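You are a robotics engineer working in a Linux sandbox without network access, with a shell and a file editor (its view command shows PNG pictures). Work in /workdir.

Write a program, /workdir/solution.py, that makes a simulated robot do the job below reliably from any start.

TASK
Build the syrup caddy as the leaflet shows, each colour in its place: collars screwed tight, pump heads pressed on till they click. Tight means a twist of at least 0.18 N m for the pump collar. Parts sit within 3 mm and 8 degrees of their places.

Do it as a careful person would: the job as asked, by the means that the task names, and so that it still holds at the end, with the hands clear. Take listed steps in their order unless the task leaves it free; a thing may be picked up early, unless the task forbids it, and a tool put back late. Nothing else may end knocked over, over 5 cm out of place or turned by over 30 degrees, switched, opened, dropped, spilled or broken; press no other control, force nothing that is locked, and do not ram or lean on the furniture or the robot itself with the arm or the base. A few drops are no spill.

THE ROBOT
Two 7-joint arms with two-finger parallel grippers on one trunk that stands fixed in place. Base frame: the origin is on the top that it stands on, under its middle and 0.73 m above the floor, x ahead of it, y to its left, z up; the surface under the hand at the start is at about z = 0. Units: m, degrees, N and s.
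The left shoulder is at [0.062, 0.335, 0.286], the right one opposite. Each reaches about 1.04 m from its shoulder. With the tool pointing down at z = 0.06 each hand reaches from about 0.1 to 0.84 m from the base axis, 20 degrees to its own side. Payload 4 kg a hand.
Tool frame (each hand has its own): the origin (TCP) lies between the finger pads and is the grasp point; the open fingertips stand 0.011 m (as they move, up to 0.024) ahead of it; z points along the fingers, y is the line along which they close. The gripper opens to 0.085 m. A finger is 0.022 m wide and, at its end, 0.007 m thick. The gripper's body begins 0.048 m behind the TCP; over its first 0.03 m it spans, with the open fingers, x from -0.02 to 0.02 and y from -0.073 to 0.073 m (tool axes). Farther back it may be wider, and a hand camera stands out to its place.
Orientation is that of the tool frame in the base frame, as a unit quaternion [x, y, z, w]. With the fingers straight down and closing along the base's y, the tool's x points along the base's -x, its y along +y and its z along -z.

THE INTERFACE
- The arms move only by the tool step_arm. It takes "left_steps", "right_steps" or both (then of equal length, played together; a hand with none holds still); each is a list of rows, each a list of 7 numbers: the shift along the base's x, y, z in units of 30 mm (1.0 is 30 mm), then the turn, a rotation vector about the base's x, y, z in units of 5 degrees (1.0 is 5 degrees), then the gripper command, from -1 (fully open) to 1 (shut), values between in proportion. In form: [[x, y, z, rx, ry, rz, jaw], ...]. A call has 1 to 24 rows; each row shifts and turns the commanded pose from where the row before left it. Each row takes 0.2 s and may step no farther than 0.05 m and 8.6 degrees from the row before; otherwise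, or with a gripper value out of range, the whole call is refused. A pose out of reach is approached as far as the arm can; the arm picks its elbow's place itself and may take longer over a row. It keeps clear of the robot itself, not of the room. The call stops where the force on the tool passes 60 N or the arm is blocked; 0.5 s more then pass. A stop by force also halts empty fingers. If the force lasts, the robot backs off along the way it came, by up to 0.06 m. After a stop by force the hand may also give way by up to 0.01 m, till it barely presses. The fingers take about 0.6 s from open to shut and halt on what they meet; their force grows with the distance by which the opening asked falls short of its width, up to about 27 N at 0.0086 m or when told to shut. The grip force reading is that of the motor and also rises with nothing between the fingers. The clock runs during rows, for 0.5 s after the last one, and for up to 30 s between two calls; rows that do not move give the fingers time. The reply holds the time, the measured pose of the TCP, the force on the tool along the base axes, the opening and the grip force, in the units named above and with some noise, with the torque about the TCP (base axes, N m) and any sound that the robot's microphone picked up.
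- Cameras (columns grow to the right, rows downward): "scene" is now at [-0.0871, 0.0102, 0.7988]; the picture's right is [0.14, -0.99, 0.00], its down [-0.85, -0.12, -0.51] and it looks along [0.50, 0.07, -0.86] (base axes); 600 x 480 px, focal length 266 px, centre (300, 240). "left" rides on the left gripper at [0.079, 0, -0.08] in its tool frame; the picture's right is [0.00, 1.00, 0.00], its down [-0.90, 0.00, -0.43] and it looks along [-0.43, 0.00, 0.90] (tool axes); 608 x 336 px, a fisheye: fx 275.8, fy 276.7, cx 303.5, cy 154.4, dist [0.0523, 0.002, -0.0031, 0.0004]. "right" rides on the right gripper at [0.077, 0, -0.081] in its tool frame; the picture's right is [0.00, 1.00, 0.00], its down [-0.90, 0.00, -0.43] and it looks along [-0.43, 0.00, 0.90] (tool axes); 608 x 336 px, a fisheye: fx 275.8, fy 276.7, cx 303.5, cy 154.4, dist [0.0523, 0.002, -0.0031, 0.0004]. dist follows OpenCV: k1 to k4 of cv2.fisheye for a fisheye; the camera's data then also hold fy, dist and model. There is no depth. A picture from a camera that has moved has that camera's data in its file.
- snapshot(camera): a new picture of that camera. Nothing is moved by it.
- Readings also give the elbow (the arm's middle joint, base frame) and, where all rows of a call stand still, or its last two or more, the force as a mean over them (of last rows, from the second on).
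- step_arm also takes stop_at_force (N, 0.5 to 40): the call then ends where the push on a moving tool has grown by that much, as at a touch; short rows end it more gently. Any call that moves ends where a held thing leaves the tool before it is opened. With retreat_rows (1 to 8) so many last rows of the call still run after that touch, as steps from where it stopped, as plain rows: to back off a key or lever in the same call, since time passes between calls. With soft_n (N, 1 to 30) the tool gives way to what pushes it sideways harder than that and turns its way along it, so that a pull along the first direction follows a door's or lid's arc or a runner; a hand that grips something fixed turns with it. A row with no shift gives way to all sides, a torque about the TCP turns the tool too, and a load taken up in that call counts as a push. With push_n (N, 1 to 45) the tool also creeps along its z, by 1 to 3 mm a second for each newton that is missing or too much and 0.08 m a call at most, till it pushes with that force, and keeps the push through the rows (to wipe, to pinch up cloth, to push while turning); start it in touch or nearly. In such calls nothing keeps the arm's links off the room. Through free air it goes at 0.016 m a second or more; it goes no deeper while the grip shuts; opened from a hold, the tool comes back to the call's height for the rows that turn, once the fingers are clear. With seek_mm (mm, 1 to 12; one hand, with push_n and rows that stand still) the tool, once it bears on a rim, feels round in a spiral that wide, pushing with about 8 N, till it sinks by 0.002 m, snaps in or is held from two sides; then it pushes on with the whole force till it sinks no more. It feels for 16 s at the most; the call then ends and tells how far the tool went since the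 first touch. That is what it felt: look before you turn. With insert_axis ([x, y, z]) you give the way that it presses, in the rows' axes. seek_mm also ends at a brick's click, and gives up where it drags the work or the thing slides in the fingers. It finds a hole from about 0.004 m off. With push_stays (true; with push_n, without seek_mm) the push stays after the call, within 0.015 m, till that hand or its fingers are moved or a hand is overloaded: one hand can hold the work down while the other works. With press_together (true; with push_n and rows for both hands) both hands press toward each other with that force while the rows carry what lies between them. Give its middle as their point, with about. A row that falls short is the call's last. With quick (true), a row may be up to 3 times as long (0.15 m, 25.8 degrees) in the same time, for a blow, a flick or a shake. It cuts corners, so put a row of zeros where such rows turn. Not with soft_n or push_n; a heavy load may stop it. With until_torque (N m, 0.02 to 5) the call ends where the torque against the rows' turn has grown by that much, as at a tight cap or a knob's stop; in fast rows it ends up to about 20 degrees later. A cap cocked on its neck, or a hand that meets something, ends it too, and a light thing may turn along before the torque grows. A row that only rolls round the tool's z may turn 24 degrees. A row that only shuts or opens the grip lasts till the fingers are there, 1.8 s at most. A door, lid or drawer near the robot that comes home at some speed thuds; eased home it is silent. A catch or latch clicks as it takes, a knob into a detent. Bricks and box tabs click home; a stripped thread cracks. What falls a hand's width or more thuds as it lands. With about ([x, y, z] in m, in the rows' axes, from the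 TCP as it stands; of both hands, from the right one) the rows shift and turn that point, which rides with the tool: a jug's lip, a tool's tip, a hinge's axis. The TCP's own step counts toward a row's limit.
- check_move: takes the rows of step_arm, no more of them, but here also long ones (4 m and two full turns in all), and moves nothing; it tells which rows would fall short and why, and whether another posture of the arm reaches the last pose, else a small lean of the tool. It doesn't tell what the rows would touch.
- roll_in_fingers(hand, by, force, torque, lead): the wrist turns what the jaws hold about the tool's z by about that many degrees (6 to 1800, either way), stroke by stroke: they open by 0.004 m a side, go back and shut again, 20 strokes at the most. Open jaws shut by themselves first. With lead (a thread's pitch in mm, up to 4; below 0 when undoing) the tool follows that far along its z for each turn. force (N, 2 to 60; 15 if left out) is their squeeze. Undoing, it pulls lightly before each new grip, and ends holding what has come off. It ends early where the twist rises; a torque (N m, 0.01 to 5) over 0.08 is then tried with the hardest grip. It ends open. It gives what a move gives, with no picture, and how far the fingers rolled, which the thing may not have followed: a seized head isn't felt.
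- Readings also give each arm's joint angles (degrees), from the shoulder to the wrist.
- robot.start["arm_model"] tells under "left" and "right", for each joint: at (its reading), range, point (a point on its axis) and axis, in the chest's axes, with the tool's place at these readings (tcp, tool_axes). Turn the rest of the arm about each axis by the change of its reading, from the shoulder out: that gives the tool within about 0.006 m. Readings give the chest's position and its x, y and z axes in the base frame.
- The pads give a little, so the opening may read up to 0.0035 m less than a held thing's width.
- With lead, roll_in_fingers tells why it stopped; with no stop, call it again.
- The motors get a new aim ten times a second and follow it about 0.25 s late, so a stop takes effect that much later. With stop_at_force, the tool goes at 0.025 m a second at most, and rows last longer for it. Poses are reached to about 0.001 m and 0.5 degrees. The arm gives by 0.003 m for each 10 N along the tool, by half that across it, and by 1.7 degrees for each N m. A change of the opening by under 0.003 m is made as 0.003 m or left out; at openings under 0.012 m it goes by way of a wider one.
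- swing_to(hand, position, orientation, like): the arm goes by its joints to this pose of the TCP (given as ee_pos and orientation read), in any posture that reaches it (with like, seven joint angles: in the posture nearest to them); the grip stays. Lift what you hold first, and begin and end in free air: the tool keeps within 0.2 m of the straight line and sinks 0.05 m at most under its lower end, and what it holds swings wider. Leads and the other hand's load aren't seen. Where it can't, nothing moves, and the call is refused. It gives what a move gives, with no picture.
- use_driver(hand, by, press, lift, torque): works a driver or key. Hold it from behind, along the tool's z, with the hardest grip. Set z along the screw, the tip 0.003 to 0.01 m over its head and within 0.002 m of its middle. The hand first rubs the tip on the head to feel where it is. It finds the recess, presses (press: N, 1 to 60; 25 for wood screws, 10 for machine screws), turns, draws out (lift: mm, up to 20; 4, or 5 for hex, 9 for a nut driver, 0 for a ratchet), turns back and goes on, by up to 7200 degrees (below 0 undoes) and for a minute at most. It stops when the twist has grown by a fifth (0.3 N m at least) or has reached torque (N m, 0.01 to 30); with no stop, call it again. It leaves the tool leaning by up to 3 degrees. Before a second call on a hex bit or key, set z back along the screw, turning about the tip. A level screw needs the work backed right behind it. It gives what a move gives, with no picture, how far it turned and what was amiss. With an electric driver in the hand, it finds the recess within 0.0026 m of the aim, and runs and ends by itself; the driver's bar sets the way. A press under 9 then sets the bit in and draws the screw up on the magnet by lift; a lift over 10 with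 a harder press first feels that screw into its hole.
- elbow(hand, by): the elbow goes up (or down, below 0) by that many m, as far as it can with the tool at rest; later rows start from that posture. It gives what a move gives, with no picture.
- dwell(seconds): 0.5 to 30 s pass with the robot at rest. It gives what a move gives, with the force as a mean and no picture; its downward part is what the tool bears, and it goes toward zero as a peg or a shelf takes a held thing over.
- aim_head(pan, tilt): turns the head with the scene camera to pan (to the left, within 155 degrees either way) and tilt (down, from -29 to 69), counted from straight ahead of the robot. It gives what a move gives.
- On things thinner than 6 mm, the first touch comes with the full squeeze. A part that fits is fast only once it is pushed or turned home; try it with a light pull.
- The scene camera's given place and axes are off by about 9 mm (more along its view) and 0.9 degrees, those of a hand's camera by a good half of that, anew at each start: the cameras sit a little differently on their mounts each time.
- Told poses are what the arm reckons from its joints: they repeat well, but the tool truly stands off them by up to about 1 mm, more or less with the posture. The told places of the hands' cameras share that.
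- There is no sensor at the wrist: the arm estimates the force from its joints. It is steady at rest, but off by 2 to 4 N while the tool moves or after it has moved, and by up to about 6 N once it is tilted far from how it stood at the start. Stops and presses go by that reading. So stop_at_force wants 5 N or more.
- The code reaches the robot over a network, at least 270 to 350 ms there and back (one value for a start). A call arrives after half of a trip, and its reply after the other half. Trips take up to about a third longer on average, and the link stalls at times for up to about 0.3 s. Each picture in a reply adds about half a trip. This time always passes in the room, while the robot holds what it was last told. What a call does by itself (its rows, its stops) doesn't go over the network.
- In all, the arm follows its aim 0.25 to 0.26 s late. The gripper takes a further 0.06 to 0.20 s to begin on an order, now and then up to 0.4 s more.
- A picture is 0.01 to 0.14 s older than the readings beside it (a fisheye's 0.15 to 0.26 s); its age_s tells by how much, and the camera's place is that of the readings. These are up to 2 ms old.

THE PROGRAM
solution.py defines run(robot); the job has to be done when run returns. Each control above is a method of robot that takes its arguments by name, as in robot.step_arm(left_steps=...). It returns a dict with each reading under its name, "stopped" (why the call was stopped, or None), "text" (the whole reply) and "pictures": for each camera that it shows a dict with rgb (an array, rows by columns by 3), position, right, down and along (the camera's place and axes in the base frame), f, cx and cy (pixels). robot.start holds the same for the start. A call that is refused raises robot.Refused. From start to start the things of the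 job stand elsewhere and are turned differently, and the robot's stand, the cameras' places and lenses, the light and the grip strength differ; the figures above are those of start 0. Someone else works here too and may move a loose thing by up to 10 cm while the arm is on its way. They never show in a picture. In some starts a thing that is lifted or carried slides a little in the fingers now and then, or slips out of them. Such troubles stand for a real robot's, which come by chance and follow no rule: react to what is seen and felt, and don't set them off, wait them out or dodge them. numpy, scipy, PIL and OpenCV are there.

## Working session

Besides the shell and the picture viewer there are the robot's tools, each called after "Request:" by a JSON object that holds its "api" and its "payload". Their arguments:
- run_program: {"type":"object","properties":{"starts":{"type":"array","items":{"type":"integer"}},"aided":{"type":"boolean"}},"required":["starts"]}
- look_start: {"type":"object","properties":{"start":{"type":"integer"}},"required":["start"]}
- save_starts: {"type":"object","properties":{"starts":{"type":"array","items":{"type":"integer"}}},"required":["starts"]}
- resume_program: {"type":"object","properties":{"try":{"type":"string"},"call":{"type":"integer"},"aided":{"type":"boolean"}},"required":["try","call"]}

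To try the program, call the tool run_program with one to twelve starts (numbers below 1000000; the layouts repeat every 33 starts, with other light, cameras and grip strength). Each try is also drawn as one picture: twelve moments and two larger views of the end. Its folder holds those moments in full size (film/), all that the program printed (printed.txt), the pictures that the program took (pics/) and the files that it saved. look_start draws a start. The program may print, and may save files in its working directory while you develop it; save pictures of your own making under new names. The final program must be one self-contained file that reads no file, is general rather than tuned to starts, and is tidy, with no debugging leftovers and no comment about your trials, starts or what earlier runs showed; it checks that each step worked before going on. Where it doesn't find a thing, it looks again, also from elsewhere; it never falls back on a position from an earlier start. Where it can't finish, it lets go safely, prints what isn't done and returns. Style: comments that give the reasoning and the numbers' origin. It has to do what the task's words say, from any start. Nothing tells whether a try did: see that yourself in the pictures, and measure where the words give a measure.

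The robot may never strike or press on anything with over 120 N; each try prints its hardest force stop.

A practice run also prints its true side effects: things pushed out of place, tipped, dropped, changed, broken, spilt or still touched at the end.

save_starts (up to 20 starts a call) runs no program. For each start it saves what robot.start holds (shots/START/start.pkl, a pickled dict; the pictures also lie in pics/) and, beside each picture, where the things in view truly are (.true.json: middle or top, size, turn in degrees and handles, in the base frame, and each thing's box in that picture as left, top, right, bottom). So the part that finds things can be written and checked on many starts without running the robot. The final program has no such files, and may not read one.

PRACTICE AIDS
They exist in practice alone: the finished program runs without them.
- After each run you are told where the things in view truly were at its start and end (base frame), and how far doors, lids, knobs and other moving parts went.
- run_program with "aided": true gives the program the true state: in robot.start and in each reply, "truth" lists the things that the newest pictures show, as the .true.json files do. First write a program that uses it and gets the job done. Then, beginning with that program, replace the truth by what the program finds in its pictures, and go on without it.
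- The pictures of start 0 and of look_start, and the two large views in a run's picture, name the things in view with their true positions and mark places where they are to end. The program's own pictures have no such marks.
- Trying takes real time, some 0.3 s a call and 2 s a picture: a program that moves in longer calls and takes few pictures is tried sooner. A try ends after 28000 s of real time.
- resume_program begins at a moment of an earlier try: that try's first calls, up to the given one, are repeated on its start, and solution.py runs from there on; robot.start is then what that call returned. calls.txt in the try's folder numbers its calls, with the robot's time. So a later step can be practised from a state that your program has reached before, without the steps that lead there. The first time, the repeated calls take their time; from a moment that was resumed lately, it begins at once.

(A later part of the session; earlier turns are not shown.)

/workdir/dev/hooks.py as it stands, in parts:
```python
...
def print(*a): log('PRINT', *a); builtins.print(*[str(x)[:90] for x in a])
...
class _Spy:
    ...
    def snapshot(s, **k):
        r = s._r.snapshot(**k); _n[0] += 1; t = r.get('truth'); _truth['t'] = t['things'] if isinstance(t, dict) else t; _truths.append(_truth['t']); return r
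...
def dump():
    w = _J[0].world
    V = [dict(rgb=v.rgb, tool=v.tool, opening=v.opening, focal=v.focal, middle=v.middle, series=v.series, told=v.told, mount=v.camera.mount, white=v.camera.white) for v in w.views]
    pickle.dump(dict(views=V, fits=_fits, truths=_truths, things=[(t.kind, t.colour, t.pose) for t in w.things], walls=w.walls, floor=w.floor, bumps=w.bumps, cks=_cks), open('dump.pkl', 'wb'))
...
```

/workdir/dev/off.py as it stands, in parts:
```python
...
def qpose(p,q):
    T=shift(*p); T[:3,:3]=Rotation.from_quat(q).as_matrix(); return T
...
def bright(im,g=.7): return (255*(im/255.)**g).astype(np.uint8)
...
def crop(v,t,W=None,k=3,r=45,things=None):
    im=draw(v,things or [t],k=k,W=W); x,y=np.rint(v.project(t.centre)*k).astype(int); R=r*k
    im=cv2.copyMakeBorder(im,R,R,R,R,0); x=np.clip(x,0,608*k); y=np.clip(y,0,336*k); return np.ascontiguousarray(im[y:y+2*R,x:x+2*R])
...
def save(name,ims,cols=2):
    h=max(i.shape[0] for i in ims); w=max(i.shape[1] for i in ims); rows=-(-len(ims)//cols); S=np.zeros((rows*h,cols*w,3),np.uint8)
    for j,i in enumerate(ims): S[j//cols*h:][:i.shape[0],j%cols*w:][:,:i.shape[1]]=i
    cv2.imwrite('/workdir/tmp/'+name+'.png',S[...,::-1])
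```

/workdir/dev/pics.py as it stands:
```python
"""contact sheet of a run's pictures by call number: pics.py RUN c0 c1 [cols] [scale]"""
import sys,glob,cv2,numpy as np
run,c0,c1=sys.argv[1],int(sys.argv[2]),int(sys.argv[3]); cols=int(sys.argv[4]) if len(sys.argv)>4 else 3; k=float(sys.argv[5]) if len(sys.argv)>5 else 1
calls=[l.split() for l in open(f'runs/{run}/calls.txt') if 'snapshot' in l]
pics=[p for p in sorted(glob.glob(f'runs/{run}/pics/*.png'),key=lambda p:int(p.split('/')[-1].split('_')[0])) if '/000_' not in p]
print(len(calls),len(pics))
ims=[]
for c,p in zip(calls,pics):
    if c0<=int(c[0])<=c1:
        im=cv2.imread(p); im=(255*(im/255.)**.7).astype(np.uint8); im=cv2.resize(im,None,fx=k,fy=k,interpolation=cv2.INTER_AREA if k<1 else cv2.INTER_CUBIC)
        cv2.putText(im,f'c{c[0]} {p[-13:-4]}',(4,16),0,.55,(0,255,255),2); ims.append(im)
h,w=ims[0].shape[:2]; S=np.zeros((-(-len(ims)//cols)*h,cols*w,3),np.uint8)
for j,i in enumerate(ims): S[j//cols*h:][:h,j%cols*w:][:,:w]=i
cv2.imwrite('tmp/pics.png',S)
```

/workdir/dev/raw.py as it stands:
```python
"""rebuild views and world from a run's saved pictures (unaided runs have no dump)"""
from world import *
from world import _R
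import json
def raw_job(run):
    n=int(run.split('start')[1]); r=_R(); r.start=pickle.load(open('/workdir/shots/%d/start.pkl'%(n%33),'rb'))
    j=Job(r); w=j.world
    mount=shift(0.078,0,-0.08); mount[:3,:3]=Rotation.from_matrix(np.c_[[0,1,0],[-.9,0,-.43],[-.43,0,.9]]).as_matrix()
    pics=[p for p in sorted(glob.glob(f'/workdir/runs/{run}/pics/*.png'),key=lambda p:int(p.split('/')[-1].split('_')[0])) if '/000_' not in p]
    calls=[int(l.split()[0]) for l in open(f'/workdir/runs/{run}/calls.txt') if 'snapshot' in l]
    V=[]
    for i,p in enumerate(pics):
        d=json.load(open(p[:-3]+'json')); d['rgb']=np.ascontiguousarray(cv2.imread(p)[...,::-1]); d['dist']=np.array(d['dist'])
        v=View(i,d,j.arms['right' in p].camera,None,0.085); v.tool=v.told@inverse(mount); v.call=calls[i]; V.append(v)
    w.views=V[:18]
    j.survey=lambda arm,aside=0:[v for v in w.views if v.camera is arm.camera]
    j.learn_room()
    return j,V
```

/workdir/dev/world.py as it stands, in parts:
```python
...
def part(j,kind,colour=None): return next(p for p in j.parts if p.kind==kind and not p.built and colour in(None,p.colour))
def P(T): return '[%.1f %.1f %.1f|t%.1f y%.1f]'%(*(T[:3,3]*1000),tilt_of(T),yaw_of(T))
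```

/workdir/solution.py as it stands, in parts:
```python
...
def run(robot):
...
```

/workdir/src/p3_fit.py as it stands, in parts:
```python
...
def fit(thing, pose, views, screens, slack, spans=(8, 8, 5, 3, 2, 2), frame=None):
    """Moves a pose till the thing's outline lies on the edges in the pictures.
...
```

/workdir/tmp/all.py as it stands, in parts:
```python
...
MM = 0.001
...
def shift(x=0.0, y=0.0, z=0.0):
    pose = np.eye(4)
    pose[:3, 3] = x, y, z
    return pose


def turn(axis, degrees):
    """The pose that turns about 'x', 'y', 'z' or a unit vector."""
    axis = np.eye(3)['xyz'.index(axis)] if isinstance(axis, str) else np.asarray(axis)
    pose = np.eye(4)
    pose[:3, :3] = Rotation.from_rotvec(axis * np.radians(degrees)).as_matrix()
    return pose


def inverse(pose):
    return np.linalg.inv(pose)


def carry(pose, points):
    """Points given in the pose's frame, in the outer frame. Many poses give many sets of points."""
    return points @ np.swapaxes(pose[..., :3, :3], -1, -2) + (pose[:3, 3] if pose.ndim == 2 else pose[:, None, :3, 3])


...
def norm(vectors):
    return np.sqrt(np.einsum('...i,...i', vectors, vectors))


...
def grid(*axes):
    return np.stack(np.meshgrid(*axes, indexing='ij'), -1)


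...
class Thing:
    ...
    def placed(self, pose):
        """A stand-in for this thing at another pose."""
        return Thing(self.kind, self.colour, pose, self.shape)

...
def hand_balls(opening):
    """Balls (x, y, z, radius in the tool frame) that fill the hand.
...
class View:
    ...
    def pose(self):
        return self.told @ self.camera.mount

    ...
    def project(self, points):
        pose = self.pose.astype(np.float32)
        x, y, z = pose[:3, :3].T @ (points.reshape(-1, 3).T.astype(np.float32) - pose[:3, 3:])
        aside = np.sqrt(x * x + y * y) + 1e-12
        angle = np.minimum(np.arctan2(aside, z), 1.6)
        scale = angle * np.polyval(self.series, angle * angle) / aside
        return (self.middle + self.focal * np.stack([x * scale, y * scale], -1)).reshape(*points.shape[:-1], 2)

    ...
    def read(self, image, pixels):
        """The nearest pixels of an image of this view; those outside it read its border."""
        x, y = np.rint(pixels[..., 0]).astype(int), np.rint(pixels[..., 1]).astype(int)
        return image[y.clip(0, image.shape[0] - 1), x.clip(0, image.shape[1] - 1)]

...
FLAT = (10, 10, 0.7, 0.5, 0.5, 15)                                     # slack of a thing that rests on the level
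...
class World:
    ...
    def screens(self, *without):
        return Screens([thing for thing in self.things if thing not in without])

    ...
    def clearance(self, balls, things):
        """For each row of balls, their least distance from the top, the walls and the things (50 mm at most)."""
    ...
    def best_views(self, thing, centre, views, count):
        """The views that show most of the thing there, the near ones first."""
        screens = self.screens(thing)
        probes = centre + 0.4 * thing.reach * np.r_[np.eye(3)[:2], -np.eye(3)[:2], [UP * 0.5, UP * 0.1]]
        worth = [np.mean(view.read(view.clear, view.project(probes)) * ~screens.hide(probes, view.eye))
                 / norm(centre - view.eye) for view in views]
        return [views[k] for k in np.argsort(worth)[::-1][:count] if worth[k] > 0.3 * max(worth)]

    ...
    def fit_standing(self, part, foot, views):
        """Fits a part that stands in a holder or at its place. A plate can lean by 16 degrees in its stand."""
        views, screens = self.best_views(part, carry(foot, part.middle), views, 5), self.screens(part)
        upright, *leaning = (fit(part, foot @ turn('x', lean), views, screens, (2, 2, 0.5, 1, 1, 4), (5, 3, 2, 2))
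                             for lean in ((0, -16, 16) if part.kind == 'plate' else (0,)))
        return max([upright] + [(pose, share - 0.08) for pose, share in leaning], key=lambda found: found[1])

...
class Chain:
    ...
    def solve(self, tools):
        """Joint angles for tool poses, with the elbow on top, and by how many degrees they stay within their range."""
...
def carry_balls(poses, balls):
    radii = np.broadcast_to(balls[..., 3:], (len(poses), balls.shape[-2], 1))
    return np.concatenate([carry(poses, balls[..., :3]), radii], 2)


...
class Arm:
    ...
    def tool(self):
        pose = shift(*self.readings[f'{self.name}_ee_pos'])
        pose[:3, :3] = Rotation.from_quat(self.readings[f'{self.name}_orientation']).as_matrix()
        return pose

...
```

```bash
cd /workdir && sed -n 214,232p src/p3_fit.py; cat > dev/x3.py <<'EOF'
from raw import *
j,V=raw_job('028_start188')
w=j.world
p=part(j,'plate','mango')
true=shift(.482,-.340,.009)@turn('z',93)
sc=w.screens(p)
views=w.best_views(p,p.centre,w.views,7)
print([v.number for v in views])
for name,T in (('est',p.pose),('true',true)):
    q,s=fit(p,T,views,sc,FLAT); print(name,'FLAT',P(q),round(s,2))
    q,s=fit(p,T,views,sc,(2,2,.5,1,1,4),(5,3,2,2)); print(name,'standing',P(q),round(s,2))
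ims=[crop(v,p,w,k=4,r=32,things=[p]) for v in views[:5]]+[crop(v,p,w,k=4,r=32,things=[p.placed(true)]) for v in views[:5]]
v=[v for v in V if v.call==390][0]; v0=[v for v in V if v.call==388][0]
for u in (v0,v): u.opening=0.06
allv=w.views+[v0,v]
for name,T in (('est',p.pose),('true',true)):
    q,s=w.fit_standing(p,T,allv); print(name,'fit_standing',P(q),round(s,2))
    q,s=fit(p,q,[v],sc,(3, 3, 0.3, 0.5, 0.5, 4), (5, 3, 2, 2)); print(name,'close',P(q),round(s,2))
    ims.append(crop(v,p,w,k=2,r=64,things=[p.placed(q)]))
    ims.append(crop(v0,p,w,k=4,r=32,things=[p.placed(q)]))
save('z',ims,5)
EOF
cd dev && python3 x3.py
```

```text
    return poses[best] if abs(turns[best]) > 4 and scores[best] > scores[turns == 0] + 0.35 else head.pose


def lettering_up(pose, views, screens):
    """A plate's pose, or the same turned over if the pictures show its lettering in the lower half."""
    strokes = np.zeros(2)
    for view in views:
        side = np.sign(pose[:3, 1] @ (view.eye - pose[:3, 3]))
        points = carry(pose, grid(np.arange(-16, 17), [2 * side], [8, 11, 14, 22, 25, 28])[:, 0] * MM)
        pixels = view.project(points)
        shown = view.read(view.clear, pixels) * ~screens.hide(points.reshape(-1, 3), view.eye).reshape(-1, 6)
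        # Pale strokes make steps along a line, which a highlight doesn't. They count where both halves show.
        steps = np.abs(np.diff(view.colours(pixels)[..., 2], axis=0)) * shown[1:] * shown[1:, ::-1]
        strokes += steps.reshape(-1, 2, 3).sum((0, 2))
    return pose @ shift(z=36 * MM) @ turn('y', 180) if strokes[0] > strokes[1] + 1 else pose


@functools.cache
def skin_of(kind):
[12, 9, 14, 10, 11, 0, 1]
est FLAT [481.7 -339.9 8.9|t0.1 y94.9] 0.6
est standing [483.5 -338.4 8.9|t0.4 y102.0] 0.51
true FLAT [481.6 -340.0 9.0|t0.0 y94.6] 0.61
true standing [481.6 -340.1 9.0|t0.0 y94.3] 0.61
est fit_standing [482.3 -338.0 9.0|t0.4 y102.0] 0.44
est close [480.3 -339.1 9.0|t0.4 y101.2] 0.49
true fit_standing [481.2 -339.2 9.0|t0.4 y95.2] 0.52
true close [478.3 -340.7 9.0|t0.3 y93.1] 0.82
```

View /workdir/tmp/z.png

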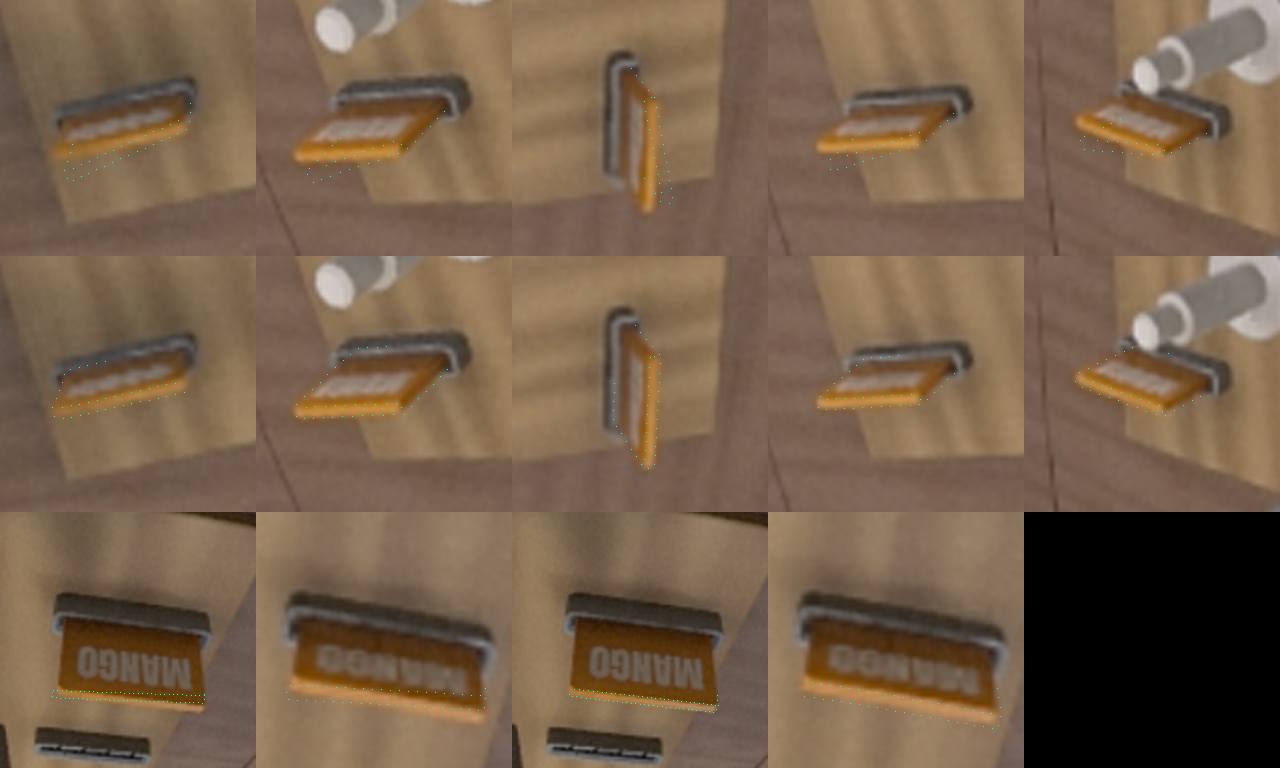

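```bash
cd /workdir && nproc && ls runs/028_start188/film; cat > dev/x4.py <<'EOF'
from raw import *
j,V=raw_job('028_start188')
w=j.world
L=w.leaflet
times={int(l.split()[0]):float(l.split()[1]) for l in open('/workdir/runs/028_start188/calls.txt') if l[0].isdigit()}
pts=carry(L.pose,grid(np.arange(-200,201,10),[0],np.arange(10,291,10))[:,0]*MM)
def face(v):
    px=v.project(pts); ok=(v.read(v.clear,px)>0)&((pts-v.eye)@v.pose[:3,2]>0.03)
    return v.read(cv2.GaussianBlur(v.rgb,(0,0),2),px).astype(float).sum(-1),ok
ref=np.ma.median(np.ma.array([face(v)[0]/np.median(face(v)[0][face(v)[1]]) for v in V[:18] if face(v)[1].mean()>.5],mask=[~face(v)[1] for v in V[:18] if face(v)[1].mean()>.5]),0).filled(1)
for v in V:
    if 1400<times[v.call]<2600:
        a,ok=face(v)
        balls=carry_balls(v.tool[None],hand_balls(0.004))
        gap=w.clearance(balls,[t for t in w.things if t.kind in('leaflet','easel')])[0]
        if ok.mean()>.5 or gap<0.045: print(v.call,times[v.call],'LR'[v.camera is j.arms[1].camera],P(v.tool),'corr %.2f'%(np.corrcoef(a[ok],ref[ok])[0,1] if ok.mean()>.5 else np.nan),'gap %.0f'%(gap*1000))
EOF
cd dev && python3 x4.py
```

```text
2
00_0s.png
01_59s.png
02_179s.png
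03_296s.png
04_634s.png
05_1066s.png
06_1471s.png
07_1819s.png
08_2519s.png
09_3145s.png
10_4079s.png
11_4370s.png
436 1414.9 L [360.3 114.6 223.3|t150.0 y99.9] corr 0.96 gap 50
439 1423.5 L [360.6 -113.1 222.8|t150.0 y-100.0] corr 0.96 gap 50
441 1430.7 L [299.4 2.2 223.2|t165.1 y179.9] corr 0.41 gap 50
445 1439.0 L [256.6 -75.3 223.6|t150.1 y-139.9] corr 0.52 gap 50
449 1454.5 L [358.2 106.3 223.9|t150.0 y79.8] corr 0.93 gap 50
454 1477.9 L [420.3 60.4 242.5|t158.0 y169.8] corr 0.49 gap 50
456 1481.0 L [401.5 100.6 272.2|t179.8 y180.0] corr 0.54 gap 50
460 1486.6 L [420.7 290.7 302.0|t179.9 y-170.2] corr 0.87 gap 50
462 1492.7 L [450.8 0.6 261.8|t170.0 y-125.0] corr 0.68 gap 50
470 1510.6 L [419.7 199.2 271.8|t175.3 y114.6] corr 0.56 gap 50
472 1525.7 L [321.4 -104.7 224.0|t150.1 y-100.2] corr 0.89 gap 50
474 1531.0 L [239.1 37.4 224.0|t149.9 y159.9] corr 0.48 gap 50
480 1562.5 R [420.4 -60.7 241.9|t158.0 y-170.2] corr 0.14 gap 50
482 1565.7 R [400.4 -100.8 272.0|t179.9 y-179.9] corr 0.01 gap 50
486 1571.3 R [420.7 -291.5 301.9|t179.8 y170.1] corr 0.73 gap 50
488 1577.4 R [449.8 -2.0 261.6|t170.3 y125.1] corr 0.25 gap 50
496 1595.4 R [419.8 -200.1 271.7|t175.2 y-115.2] corr 0.26 gap 50
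498 1608.7 R [167.0 -535.3 228.3|t150.2 y-140.0] corr 0.10 gap 50
507 1643.0 R [224.2 -495.6 227.7|t165.1 y-139.9] corr 0.25 gap 50
517 1690.7 R [285.3 -389.9 228.8|t164.9 y-120.1] corr -0.03 gap 50
523 1719.6 R [419.6 -61.0 242.3|t157.9 y-170.4] corr 0.13 gap 50
525 1722.8 R [401.1 -101.1 271.7|t179.8 y-180.0] corr 0.02 gap 50
529 1728.6 R [420.5 -290.9 301.7|t179.6 y170.2] corr 0.71 gap 50
531 1734.8 R [449.8 -1.6 261.7|t170.0 y125.1] corr 0.25 gap 50
539 1752.9 R [420.1 -200.4 271.5|t175.2 y-114.8] corr 0.26 gap 50
541 1765.4 R [419.5 -347.4 227.8|t150.2 y-159.9] corr 0.20 gap 50
543 1770.6 R [558.6 -427.1 228.4|t150.0 y-80.3] corr 0.09 gap 50
548 1804.2 L [420.4 60.9 242.2|t158.1 y170.2] corr 0.49 gap 50
550 1807.3 L [401.2 100.8 271.9|t179.9 y179.7] corr 0.54 gap 50
554 1812.8 L [420.3 290.8 301.9|t179.9 y-170.0] corr 0.87 gap 50
556 1819.0 L [450.6 1.0 261.6|t170.3 y-125.3] corr 0.70 gap 50
564 1837.3 L [420.3 200.3 272.0|t175.1 y114.9] corr 0.56 gap 50
567 1858.1 R [515.5 -427.3 228.2|t150.2 y-99.7] corr 0.04 gap 50
569 1862.6 R [419.7 -347.8 228.8|t150.0 y-159.7] corr 0.20 gap 50
576 1901.8 R [655.6 -300.0 228.5|t165.1 y-100.0] corr 0.13 gap 36
578 1906.2 R [547.0 -291.3 227.9|t150.0 y-160.0] corr 0.51 gap 50
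580 1911.5 R [604.1 -198.3 228.0|t160.0 y-40.3] corr nan gap 36
582 1929.0 R [624.2 -282.1 228.5|t165.0 y-140.1] corr 0.40 gap 50
584 1933.2 R [602.0 -356.9 228.0|t150.0 y-120.4] corr 0.00 gap 50
589 1962.9 R [651.0 -325.7 227.8|t160.2 y80.1] corr nan gap 41
591 1968.4 R [612.0 -248.7 227.9|t165.1 y179.7] corr 0.74 gap 42
593 1971.7 R [539.1 -248.7 227.8|t150.2 y179.8] corr 0.71 gap 50
595 1983.6 R [419.6 -61.2 242.0|t158.1 y-170.2] corr 0.13 gap 50
597 1986.8 R [400.9 -100.3 272.2|t179.8 y179.9] corr 0.02 gap 50
601 1992.5 R [420.4 -291.1 302.1|t179.9 y170.1] corr 0.72 gap 50
603 1998.6 R [450.2 -1.2 261.6|t170.2 y125.1] corr 0.25 gap 50
611 2016.8 R [420.0 -199.5 272.2|t175.2 y-114.9] corr 0.26 gap 50
613 2031.2 R [568.6 -328.9 228.1|t149.9 y-139.8] corr 0.20 gap 50
615 2034.8 R [655.6 -300.3 227.8|t164.9 y-100.3] corr 0.13 gap 36
620 2082.1 L [420.3 60.1 241.7|t158.0 y169.8] corr -0.06 gap 50
622 2085.3 L [401.1 100.2 271.6|t179.8 y179.9] corr -0.02 gap 50
626 2090.8 L [420.8 290.2 302.2|t179.9 y-170.2] corr -0.04 gap 50
628 2096.9 L [450.9 1.2 262.0|t170.2 y-125.1] corr 0.05 gap 50
636 2115.0 L [420.0 199.6 272.0|t175.1 y114.9] corr -0.08 gap 50
639 2140.3 R [642.4 -371.7 228.2|t150.0 y-99.8] corr 0.00 gap 50
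641 2145.3 R [546.7 -292.1 228.1|t149.9 y-160.2] corr -0.14 gap 50
643 2148.8 R [624.1 -282.8 228.2|t164.9 y-140.3] corr -0.03 gap 50
645 2170.9 R [604.2 -198.0 227.7|t160.0 y-40.1] corr nan gap 36
649 2186.7 R [612.5 -248.6 228.5|t164.9 y-179.9] corr -0.14 gap 42
652 2220.8 R [642.9 -371.4 228.1|t150.1 y-100.1] corr 0.00 gap 50
654 2224.3 R [568.8 -328.7 228.8|t150.3 y-140.2] corr -0.14 gap 50
658 2245.6 R [604.1 -198.5 227.6|t159.9 y-40.1] corr nan gap 36
662 2261.4 R [612.1 -248.7 228.8|t165.1 y179.7] corr -0.15 gap 42
664 2279.6 R [420.0 -60.5 241.9|t158.3 y-170.3] corr -0.15 gap 50
666 2282.7 R [400.8 -100.5 271.3|t179.8 y179.9] corr -0.17 gap 50
670 2288.2 R [420.7 -291.1 301.7|t179.9 y170.0] corr -0.11 gap 50
672 2294.5 R [450.3 -1.5 262.4|t170.1 y125.0] corr -0.14 gap 50
680 2312.4 R [420.3 -200.2 271.6|t175.2 y-115.0] corr -0.12 gap 50
682 2330.9 R [568.2 -328.9 228.1|t150.1 y-140.3] corr -0.13 gap 50
684 2334.5 R [655.9 -300.0 228.8|t164.9 y-100.3] corr 0.00 gap 36
689 2385.1 L [420.3 60.5 242.1|t157.9 y169.9] corr -0.05 gap 50
691 2388.3 L [400.6 100.5 271.9|t179.8 y179.7] corr -0.00 gap 50
695 2393.9 L [420.7 291.1 301.9|t179.9 y-170.3] corr -0.03 gap 50
697 2400.0 L [450.7 0.8 262.3|t170.3 y-124.9] corr 0.05 gap 50
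705 2418.2 L [420.0 200.0 272.0|t175.1 y115.0] corr -0.06 gap 50
708 2446.1 R [643.0 -372.1 228.4|t150.1 y-100.2] corr 0.00 gap 50
710 2451.2 R [547.3 -291.5 228.3|t150.0 y-159.7] corr -0.14 gap 50
712 2454.5 R [624.6 -282.3 228.1|t164.8 y-140.1] corr -0.02 gap 50
714 2481.1 R [603.9 -198.1 228.1|t160.0 y-40.0] corr nan gap 36
718 2496.8 R [611.9 -248.8 228.5|t164.9 y179.7] corr -0.13 gap 42
721 2534.1 R [642.6 -371.6 228.1|t150.1 y-99.9] corr 0.00 gap 50
723 2537.8 R [568.6 -329.2 228.5|t150.2 y-140.1] corr -0.14 gap 50
727 2562.0 R [604.1 -198.2 227.8|t159.9 y-40.1] corr nan gap 36
731 2577.8 R [611.7 -248.8 228.0|t164.9 y179.7] corr -0.13 gap 42
733 2596.2 R [420.4 -61.0 242.2|t158.3 y-170.1] corr -0.14 gap 50
735 2599.4 R [400.6 -100.8 271.9|t179.8 y179.8] corr -0.16 gap 50
```

```bash
cd /workdir && sed -n 611,621p runs/028_start188/calls.txt; python3 dev/pics.py 028_start188 611 622 3 0.8; cat > dev/x5.py <<'EOF'
from raw import *
j,V=raw_job('028_start188')
w=j.world
print(w.walls, P(w.leaflet.pose), carry(w.leaflet.pose,w.leaflet.corners).round(3))
for v in V:
    if 611<=v.call<=622: print(v.call,P(v.tool), np.degrees(j.arms[1].chain.solve(v.tool[None])[0][0]).round())
EOF
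cd dev && python3 x5.py
```

```text
611 2016.8 s snapshot
612 2030.7 s swing_to
613 2031.2 s snapshot
614 2034.4 s swing_to
615 2034.8 s snapshot
616 2046.0 s swing_to
617 2046.3 s snapshot
618 2073.5 s swing_to
619 2081.7 s swing_to
620 2082.1 s snapshot
621 2084.9 s swing_to
405 405
(np.float64(0.7599999999999997), np.float64(0.4950000000000011)) [545.2 -1.7 0.0|t29.8 y-90.2] [[ 0.551 -0.212 -0.004]
 [ 0.553  0.208 -0.004]
 [ 0.546  0.208  0.   ]
 [ 0.544 -0.212  0.   ]
 [ 0.7   -0.212  0.256]
 [ 0.702  0.208  0.256]
 [ 0.695  0.208  0.26 ]
 [ 0.693 -0.212  0.26 ]]
611 [420.0 -199.5 272.2|t175.2 y-114.9] [  17.   10.    0.  102.   -4.   64. -130.]
613 [568.6 -328.9 228.1|t149.9 y-139.8] [ -14.   21.    0.  105.  -38.   42. -100.]
615 [655.6 -300.3 227.8|t164.9 y-100.3] [ -5.  41.   0.  62. -16.  75. -91.]
617 [546.6 -206.3 228.3|t150.1 y159.9] [ 27.  18.   0. 108.  37.  38. 106.]
620 [420.3 60.1 241.7|t158.0 y169.8] [ 59.  27.   0.  87.  24.  60. 100.]
622 [401.1 100.2 271.6|t179.8 y179.9] [ 51.  35.   0.  65.  -0.  81. 129.]
```

View /workdir/tmp/pics.png

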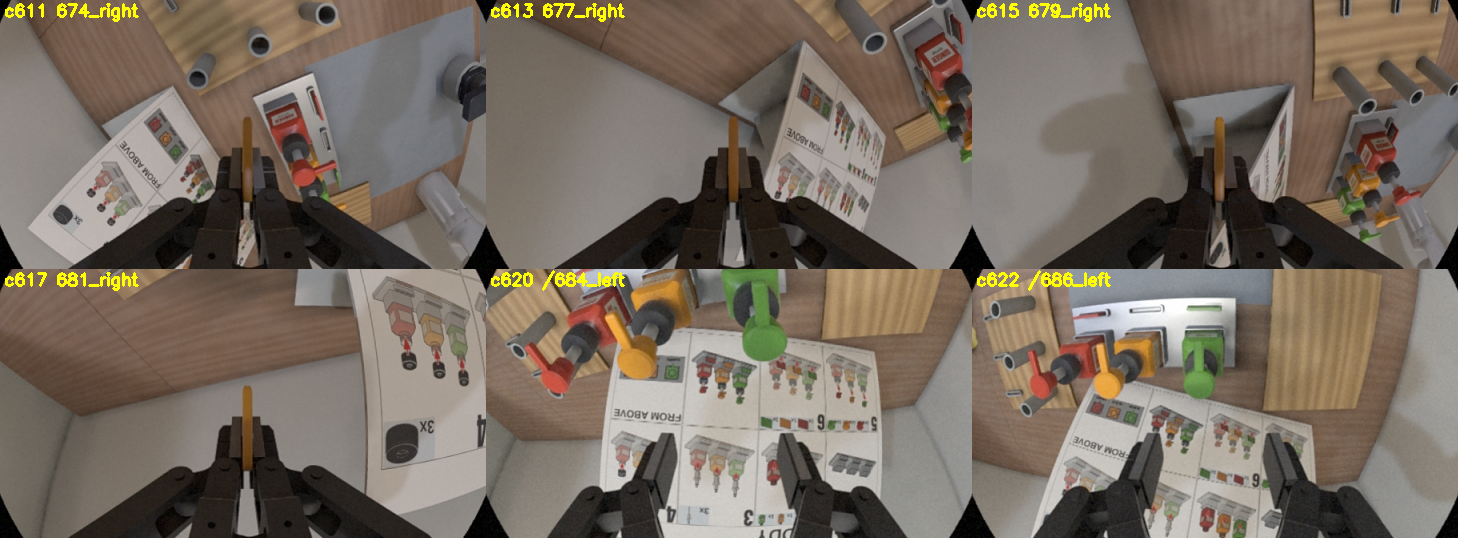

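```bash
cd /workdir && cat > dev/x5.py <<'EOF'
from raw import *
j,V=raw_job('028_start188')
w=j.world; a=j.arms[1]
A,B=[[v for v in V if v.call==c][0].tool for c in (615,617)]
q=a.chain.solve(np.array([A,B]))[0]
J=np.linspace(*q,60); tools,links=a.chain.balls(J)
obs=[t for t in w.things if t.kind in('leaflet','easel')]
hand=w.clearance(carry_balls(tools,hand_balls(0.004)),obs)
T=qpose([0.342, 0.0026, 0.0635],[-0.083, 0.969, -0.011, 0.231])
c=carry(inverse(T),np.array([0.333,0,0.05])); print('plate centre in the tool',c.round(3))
ring=np.array([[c[0]+.029*np.cos(t),0,c[2]+.029*np.sin(t),.002] for t in np.linspace(0,6.28,24)])
pl=w.clearance(carry_balls(tools,ring),obs)
print('hand gap mm',(hand*1000).round().astype(int).tolist()); print('plate gap',(pl*1000).round().astype(int).tolist())
print(tools[::6,:3,3].round(3))
EOF
cd dev && python3 x5.py
```

```text
plate centre in the tool [ 0.014 -0.     0.008]
hand gap mm [36, 38, 40, 42, 45, 47, 50, 50, 50, 50, 50, 50, 49, 49, 49, 48, 48, 50, 50, 50, 50, 50, 50, 50, 50, 50, 50, 50, 49, 48, 49, 50, 50, 50, 50, 50, 50, 50, 50, 50, 50, 50, 50, 50, 50, 50, 50, 50, 50, 50, 50, 50, 50, 50, 50, 50, 50, 50, 50, 50]
plate gap [50, 50, 50, 50, 50, 50, 50, 50, 50, 50, 50, 50, 50, 50, 50, 50, 50, 50, 50, 50, 50, 50, 50, 50, 50, 50, 50, 50, 50, 47, 44, 42, 40, 38, 38, 38, 38, 39, 41, 43, 44, 47, 49, 50, 50, 50, 50, 50, 50, 50, 50, 50, 50, 50, 50, 50, 50, 50, 50, 50]
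[[ 0.656 -0.3    0.228]
 [ 0.642 -0.294  0.221]
 [ 0.63  -0.289  0.216]
 [ 0.618 -0.283  0.213]
 [ 0.607 -0.278  0.213]
 [ 0.598 -0.271  0.214]
 [ 0.588 -0.262  0.216]
 [ 0.579 -0.251  0.219]
 [ 0.569 -0.237  0.223]
 [ 0.558 -0.221  0.226]]
```

```bash
cd /workdir && cat > dev/x5.py <<'EOF'
from raw import *
j,V=raw_job('028_start188')
w=j.world
ims=[]
for c in (615,617,620,645,580,591):
    v=[v for v in V if v.call==c][0]; im=bright(v.rgb).copy()
    for t in w.things:
        if t.kind=='leaflet':
            C=carry(t.pose,np.array([[-.21,0,0],[.21,0,0],[.21,0,.3],[-.21,0,.3],[-.21,0,0]]))
            pts=np.concatenate([np.linspace(a,b,80) for a,b in zip(C,C[1:])])
            pts=pts[(pts-v.eye)@v.pose[:3,2]>0.0]
            for x,y in v.project(pts): cv2.circle(im,(int(x),int(y)),1,(0,255,255),-1)
    cv2.putText(im,str(c),(4,16),0,.6,(255,255,0),2); ims.append(im)
save('z',ims,2)
EOF
cd dev && python3 x5.py
```

```text
(no output)
```

View /workdir/tmp/z.png

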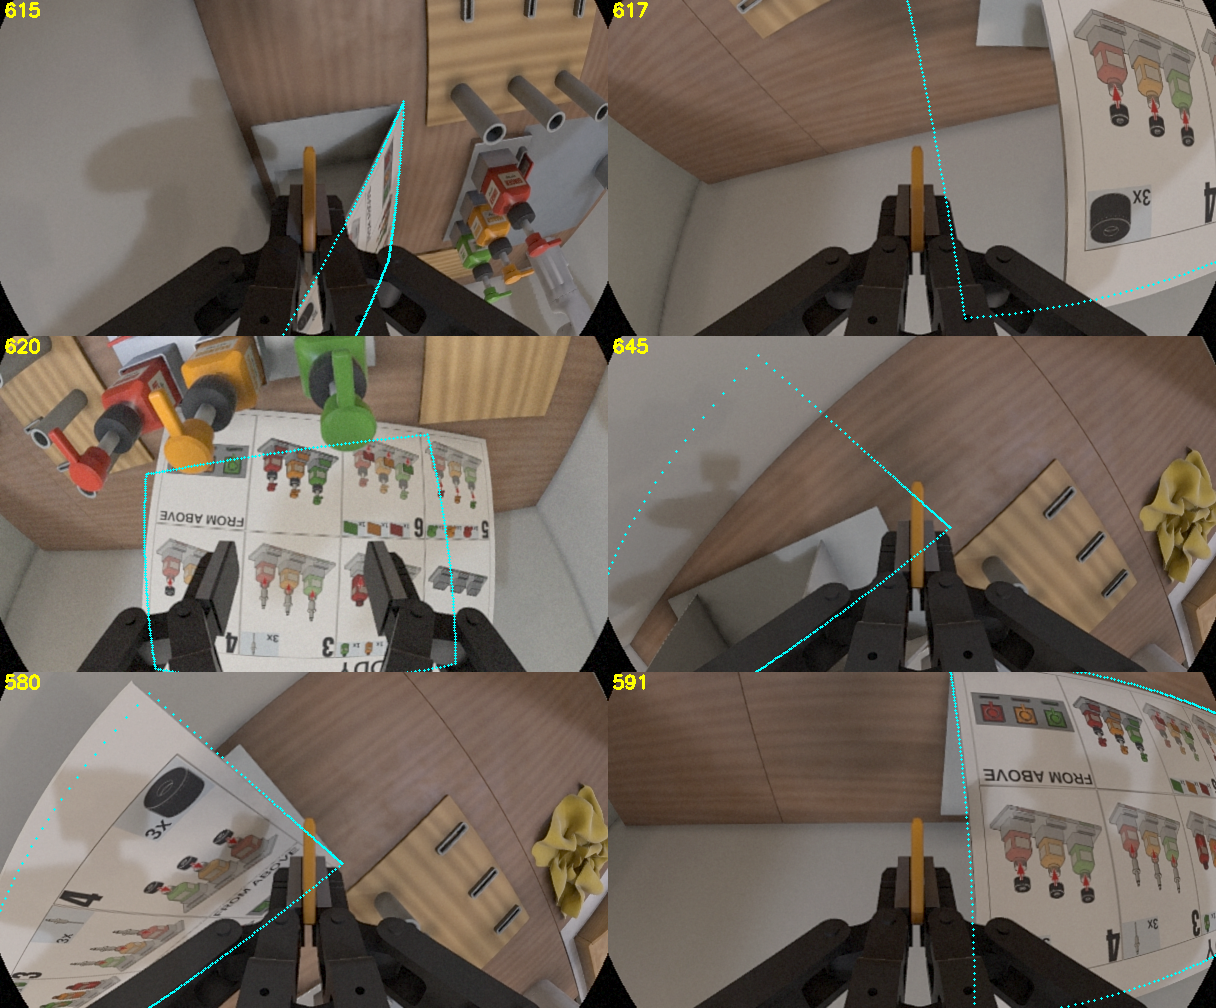

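```bash
cd /workdir && cat > dev/x5.py <<'EOF'
from raw import *
j,V=raw_job('028_start188')
a=j.arms[1]
B=[v for v in V if v.call==617][0].tool
q=a.chain.solve(B[None])[0][0]
print(np.degrees(a.chain.limits).round())
open('/workdir/solution.py','w').write(f'''def run(robot):
    s = robot.start
    r = robot.dwell(seconds=0.5)
    print(r['time'], r['right_ee_pos'], r['right_joint angles'])
    r = robot.swing_to(hand='right', position={B[:3,3].round(4).tolist()}, orientation={Rotation.from_matrix(B[:3,:3]).as_quat().round(4).tolist()}, like={np.degrees(q).round(1).tolist()})
    print(r['time'], r['right_ee_pos'], r['right_joint angles'], r['stopped'], r['text'][:300])
    robot.snapshot(camera='right')
''')
EOF
cd dev && python3 x5.py; cat ../solution.py
```

```text
[[-175. -126. -175.    2. -175. -117. -175.]
 [ 175.  126.  175.  145.  175.  117.  175.]]
def run(robot):
    s = robot.start
    r = robot.dwell(seconds=0.5)
    print(r['time'], r['right_ee_pos'], r['right_joint angles'])
    r = robot.swing_to(hand='right', position=[0.5466, -0.2063, 0.2283], orientation=[0.1686, 0.9514, -0.0457, 0.2537], like=[27.2, 18.5, 0.0, 108.3, 36.6, 38.0, 106.4])
    print(r['time'], r['right_ee_pos'], r['right_joint angles'], r['stopped'], r['text'][:300])
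    robot.snapshot(camera='right')
```

Request:
{"api": "resume_program", "payload": {"try": "028_start188", "call": 615, "aided": true}}

```text
start 188: the program ran to its end; ended at 2047 s after 3 calls; force stops 0; side effects: sp plate1 is still touched; picture: runs/031_start188/film.png
truly, at the start (base frame, m): syrup caddy middle [0.38, 0.0, 0.023], turned -90.0 degrees; lime pump bottle middle [0.49, 0.122, 0.053], turned -129.0 degrees; syrup pump middle [0.303, -0.23, 0.078], turned -87.0 degrees; lime name plate middle [0.396, -0.345, 0.027], turned -87.0 degrees; mango pump bottle middle [0.162, 0.344, 0.053], turned -39.0 degrees; syrup pump middle [0.389, -0.226, 0.078], turned -87.0 degrees; mango name plate middle [0.482, -0.34, 0.027], turned -87.0 degrees; ginger pump bottle middle [0.374, 0.204, 0.062], turned -50.0 degrees; syrup pump middle [0.475, -0.221, 0.078], turned -87.0 degrees; ginger name plate middle [0.31, -0.349, 0.027], turned -87.0 degrees; pump collar middle [0.253, 0.011, 0.011], turned -35.0 degrees; pump head middle [0.306, -0.284, 0.021], turned 84.0 degrees; pump collar middle [0.248, 0.451, 0.011], turned 3.0 degrees; pump head middle [0.216, -0.155, 0.012], turned 144.0 degrees; pump collar middle [0.498, -0.072, 0.011], turned -118.0 degrees; pump head middle [0.391, -0.283, 0.021], turned -87.0 degrees
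truly, at the end (base frame, m): syrup caddy middle [0.38, 0.0, 0.023], turned -90.0 degrees; lime pump bottle middle [0.397, 0.087, 0.066], turned -90.0 degrees; syrup pump middle [0.396, -0.087, 0.092], turned -75.0 degrees; lime name plate middle [0.34, 0.088, 0.031], turned 89.0 degrees; mango pump bottle middle [0.396, -0.001, 0.066], turned -90.0 degrees; syrup pump middle [0.396, 0.0, 0.092], turned -73.0 degrees; mango name plate middle [0.539, -0.203, 0.214], turned -20.0 degrees; ginger pump bottle middle [0.396, -0.088, 0.066], turned -90.0 degrees; syrup pump middle [0.396, 0.088, 0.092], turned -23.0 degrees; ginger name plate middle [0.34, -0.088, 0.031], turned -90.0 degrees; pump collar middle [0.396, -0.088, 0.116], turned -64.0 degrees; pump head middle [0.384, 0.088, 0.162], turned -90.0 degrees; pump collar middle [0.397, 0.087, 0.116], turned 7.0 degrees; pump head middle [0.383, 0.0, 0.162], turned -90.0 degrees; pump collar middle [0.396, -0.001, 0.116], turned -115.0 degrees; pump head middle [0.383, -0.087, 0.162], turned -90.0 degrees
2035.2 [0.6551, -0.2998, 0.2263] [-4.5, 41.3, 1.1, 62.9, -16.5, 75.1, -90.7]
2046.2 [0.5466, -0.2064, 0.2286] [25.9, 18.5, -1.5, 108.2, 37.0, 38.1, 106.4] None time: 2046.2
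left_ee_pos: [0.3498, 0.31, 0.6597]
left_orientation: [0.953, 0.002, 0.302, 0.0]
left_contact_force: [-0.2, -1.2, -2.7]
left_ft_torque: [0.1, -0.28, 0.1]
left_grip_width: 0.0595
left_gripper_force: 0.0
left_joint angles: [11.5, -15.1, 0.8, 60.5, 6.4, 100.0, -7.7]
left_elbow: [-0.0468, 0
```

View /workdir/runs/031_start188/film.png

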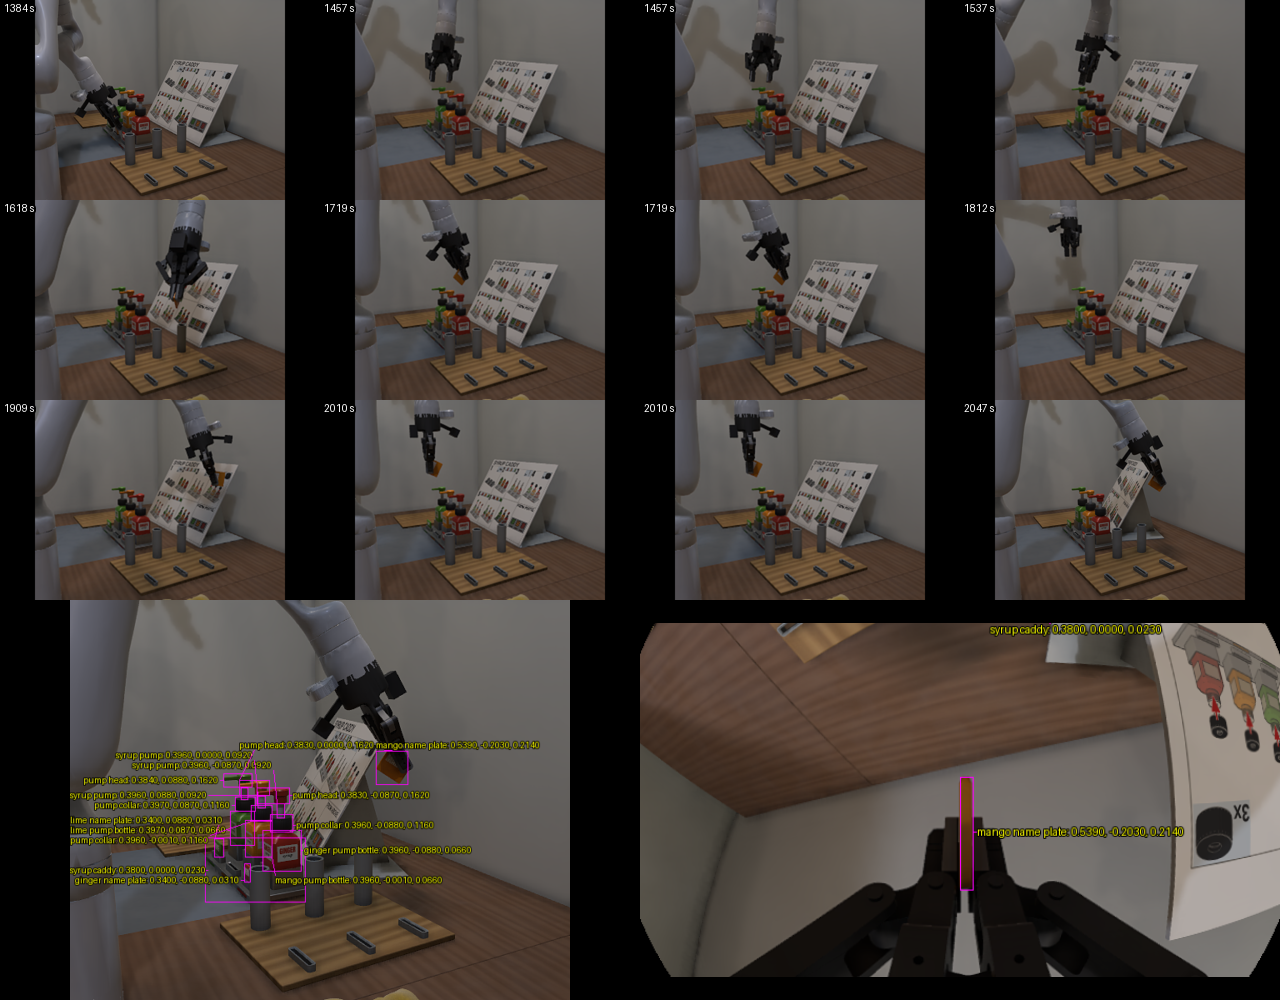

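```bash
cd /workdir && cp tmp/final_027.py solution.py; ls runs/031_start188/film; ls runs/*/log.txt | wc -l; grep -h swing_to runs/021_start1*/log.txt | head -3
```

```text
00_1384s.png
01_1457s.png
02_1457s.png
03_1537s.png
04_1618s.png
05_1719s.png
06_1719s.png
07_1812s.png
08_1909s.png
09_2010s.png
10_2010s.png
11_2047s.png
111
   7.6     1    1 swing_to r {} [349.7 -310.1 660.0|t145.1 y-0.3] F [-2.1, -3.4, -2.2] w 0.0851 q [11, -15, 1, 60, 6, 100, -8] 
  10.3     1    2 swing_to l {} [420.1 59.9 240.1|t158.1 y170.1] F [-0.7, -0.5, -1.4] w 0.0851 q [44, 12, -1, 111, 20, 41, 132] 
  13.4     1    4 swing_to l {} [400.2 100.6 269.6|t179.7 y-179.9] F [1.5, -0.3, -0.9] w 0.0851 q [33, 16, -2, 95, 0, 69, 146] 
```

```bash
cd /workdir && cat > dev/swings.py <<'EOF'
import glob,re,numpy as np,pickle
R=[]
for f in sorted(glob.glob('/workdir/runs/*/log.txt')):
    last={}; tprev=cprev=None
    for l in open(f):
        m=re.match(r'\s*([\d.]+)\s+(\d+)\s+(\d+) (\w+) ([lr]) .*?\[([-\d. ]+)\|t([\d.]+) y([-\d.]+)\].* q \[([-\d, ]+)\]',l)
        if not m: continue
        t,c,n,ctl,h=float(m[1]),int(m[2]),int(m[3]),m[4],m[5]; q=np.array(eval('['+m[9]+']')); p=np.array(m[6].split(),float)
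        if ctl=='swing_to' and h in last and tprev is not None and np.abs(q-last[h][0]).max()>0:
            R.append((f,n,h,t-tprev,c-cprev,last[h][0],q,last[h][1],p))
        last[h]=(q,p); tprev,cprev=t,c
pickle.dump(R,open('/workdir/tmp/swings.pkl','wb'))
dt=np.array([r[3] for r in R]); cpu=np.array([r[4] for r in R]); dq=np.array([np.abs(r[6]-r[5]).max() for r in R]); dp=np.array([np.linalg.norm(r[8]-r[7]) for r in R])
print(len(R))
ok=cpu==0
for a in range(0,340,30):
    s=ok&(dq>=a)&(dq<a+30)
    if s.any(): print(a,s.sum(),np.percentile(dt[s],[0,10,50,90,99,100]).round(1))
EOF
python3 dev/swings.py
```

```text
11172
0 1404 [0.  1.9 2.2 3.1 3.6 3.9]
30 4117 [ 2.1  2.9  3.4  4.4  4.7 10.9]
60 2320 [ 3.6  4.1  4.9  5.9  6.4 17. ]
90 633 [5.3 5.7 6.5 7.2 8.2 9.7]
120 454 [6.5 7.2 8.  8.4 9.5 9.9]
150 82 [ 8.6  8.8  9.5 10.4 11.1 11.3]
180 36 [10.1 10.7 11.2 12.  12.2 12.2]
210 9 [11.8 11.9 12.2 12.6 12.7 12.7]
```

```bash
cd /workdir && cat > dev/x5.py <<'EOF'
from raw import *
j,V=raw_job('028_start188')
a=j.arms[1]
A,B=[[v for v in V if v.call==c][0].tool for c in (615,617)]
def sw(T):
    q=a.chain.solve(T[None])[0][0]
    return f"    r = robot.swing_to(hand='right', position={T[:3,3].round(4).tolist()}, orientation={Rotation.from_matrix(T[:3,:3]).as_quat().round(4).tolist()}, like={np.degrees(q).round(1).tolist()})\n    print(r['time'], r['right_ee_pos'], r['right_joint angles'], r['stopped'])\n    robot.snapshot(camera='right')\n    robot.snapshot(camera='scene')\n"
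open('/workdir/solution.py','w').write("def run(robot):\n    robot.step_arm(right_steps=[[0,0,0,0,0,0,1]])\n"+sw(A)+sw(B))
EOF
cd dev && python3 x5.py
```

```text
(no output)
```

Request:
{"api": "run_program", "payload": {"starts": [188], "aided": true}}

```text
start 188: the program ran to its end; ended at 19 s after 7 calls; force stops 0; side effects: none; picture: runs/032_start188/film.png
truly, at the start (base frame, m): syrup caddy middle [0.38, 0.0, 0.023], turned -90.0 degrees; lime pump bottle middle [0.49, 0.122, 0.053], turned -129.0 degrees; syrup pump middle [0.303, -0.23, 0.078], turned -87.0 degrees; lime name plate middle [0.396, -0.345, 0.027], turned -87.0 degrees; mango pump bottle middle [0.162, 0.344, 0.053], turned -39.0 degrees; syrup pump middle [0.389, -0.226, 0.078], turned -87.0 degrees; mango name plate middle [0.482, -0.34, 0.027], turned -87.0 degrees; ginger pump bottle middle [0.374, 0.204, 0.062], turned -50.0 degrees; syrup pump middle [0.475, -0.221, 0.078], turned -87.0 degrees; ginger name plate middle [0.31, -0.349, 0.027], turned -87.0 degrees; pump collar middle [0.253, 0.011, 0.011], turned -35.0 degrees; pump head middle [0.306, -0.284, 0.021], turned 84.0 degrees; pump collar middle [0.248, 0.451, 0.011], turned 3.0 degrees; pump head middle [0.216, -0.155, 0.012], turned 144.0 degrees; pump collar middle [0.498, -0.072, 0.011], turned -118.0 degrees; pump head middle [0.391, -0.283, 0.021], turned -87.0 degrees
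truly, at the end (base frame, m): syrup caddy middle [0.38, 0.0, 0.023], turned -90.0 degrees; lime pump bottle middle [0.49, 0.122, 0.053], turned -129.0 degrees; syrup pump middle [0.303, -0.23, 0.078], turned -87.0 degrees; lime name plate middle [0.396, -0.345, 0.027], turned -87.0 degrees; mango pump bottle middle [0.162, 0.344, 0.053], turned -39.0 degrees; syrup pump middle [0.389, -0.226, 0.078], turned -87.0 degrees; mango name plate middle [0.482, -0.34, 0.027], turned -87.0 degrees; ginger pump bottle middle [0.374, 0.204, 0.062], turned -50.0 degrees; syrup pump middle [0.475, -0.221, 0.078], turned -87.0 degrees; ginger name plate middle [0.31, -0.349, 0.027], turned -87.0 degrees; pump collar middle [0.253, 0.011, 0.011], turned -35.0 degrees; pump head middle [0.306, -0.284, 0.021], turned 84.0 degrees; pump collar middle [0.248, 0.451, 0.011], turned 3.0 degrees; pump head middle [0.216, -0.155, 0.012], turned 144.0 degrees; pump collar middle [0.498, -0.072, 0.011], turned -118.0 degrees; pump head middle [0.391, -0.283, 0.021], turned -87.0 degrees
5.5 [0.6559, -0.3001, 0.2281] [-4.3, 41.3, 1.1, 62.4, -16.0, 75.4, -91.2] None
17.7 [0.5466, -0.2061, 0.2282] [25.0, 18.5, -2.7, 108.2, 37.6, 38.3, 105.2] None
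```

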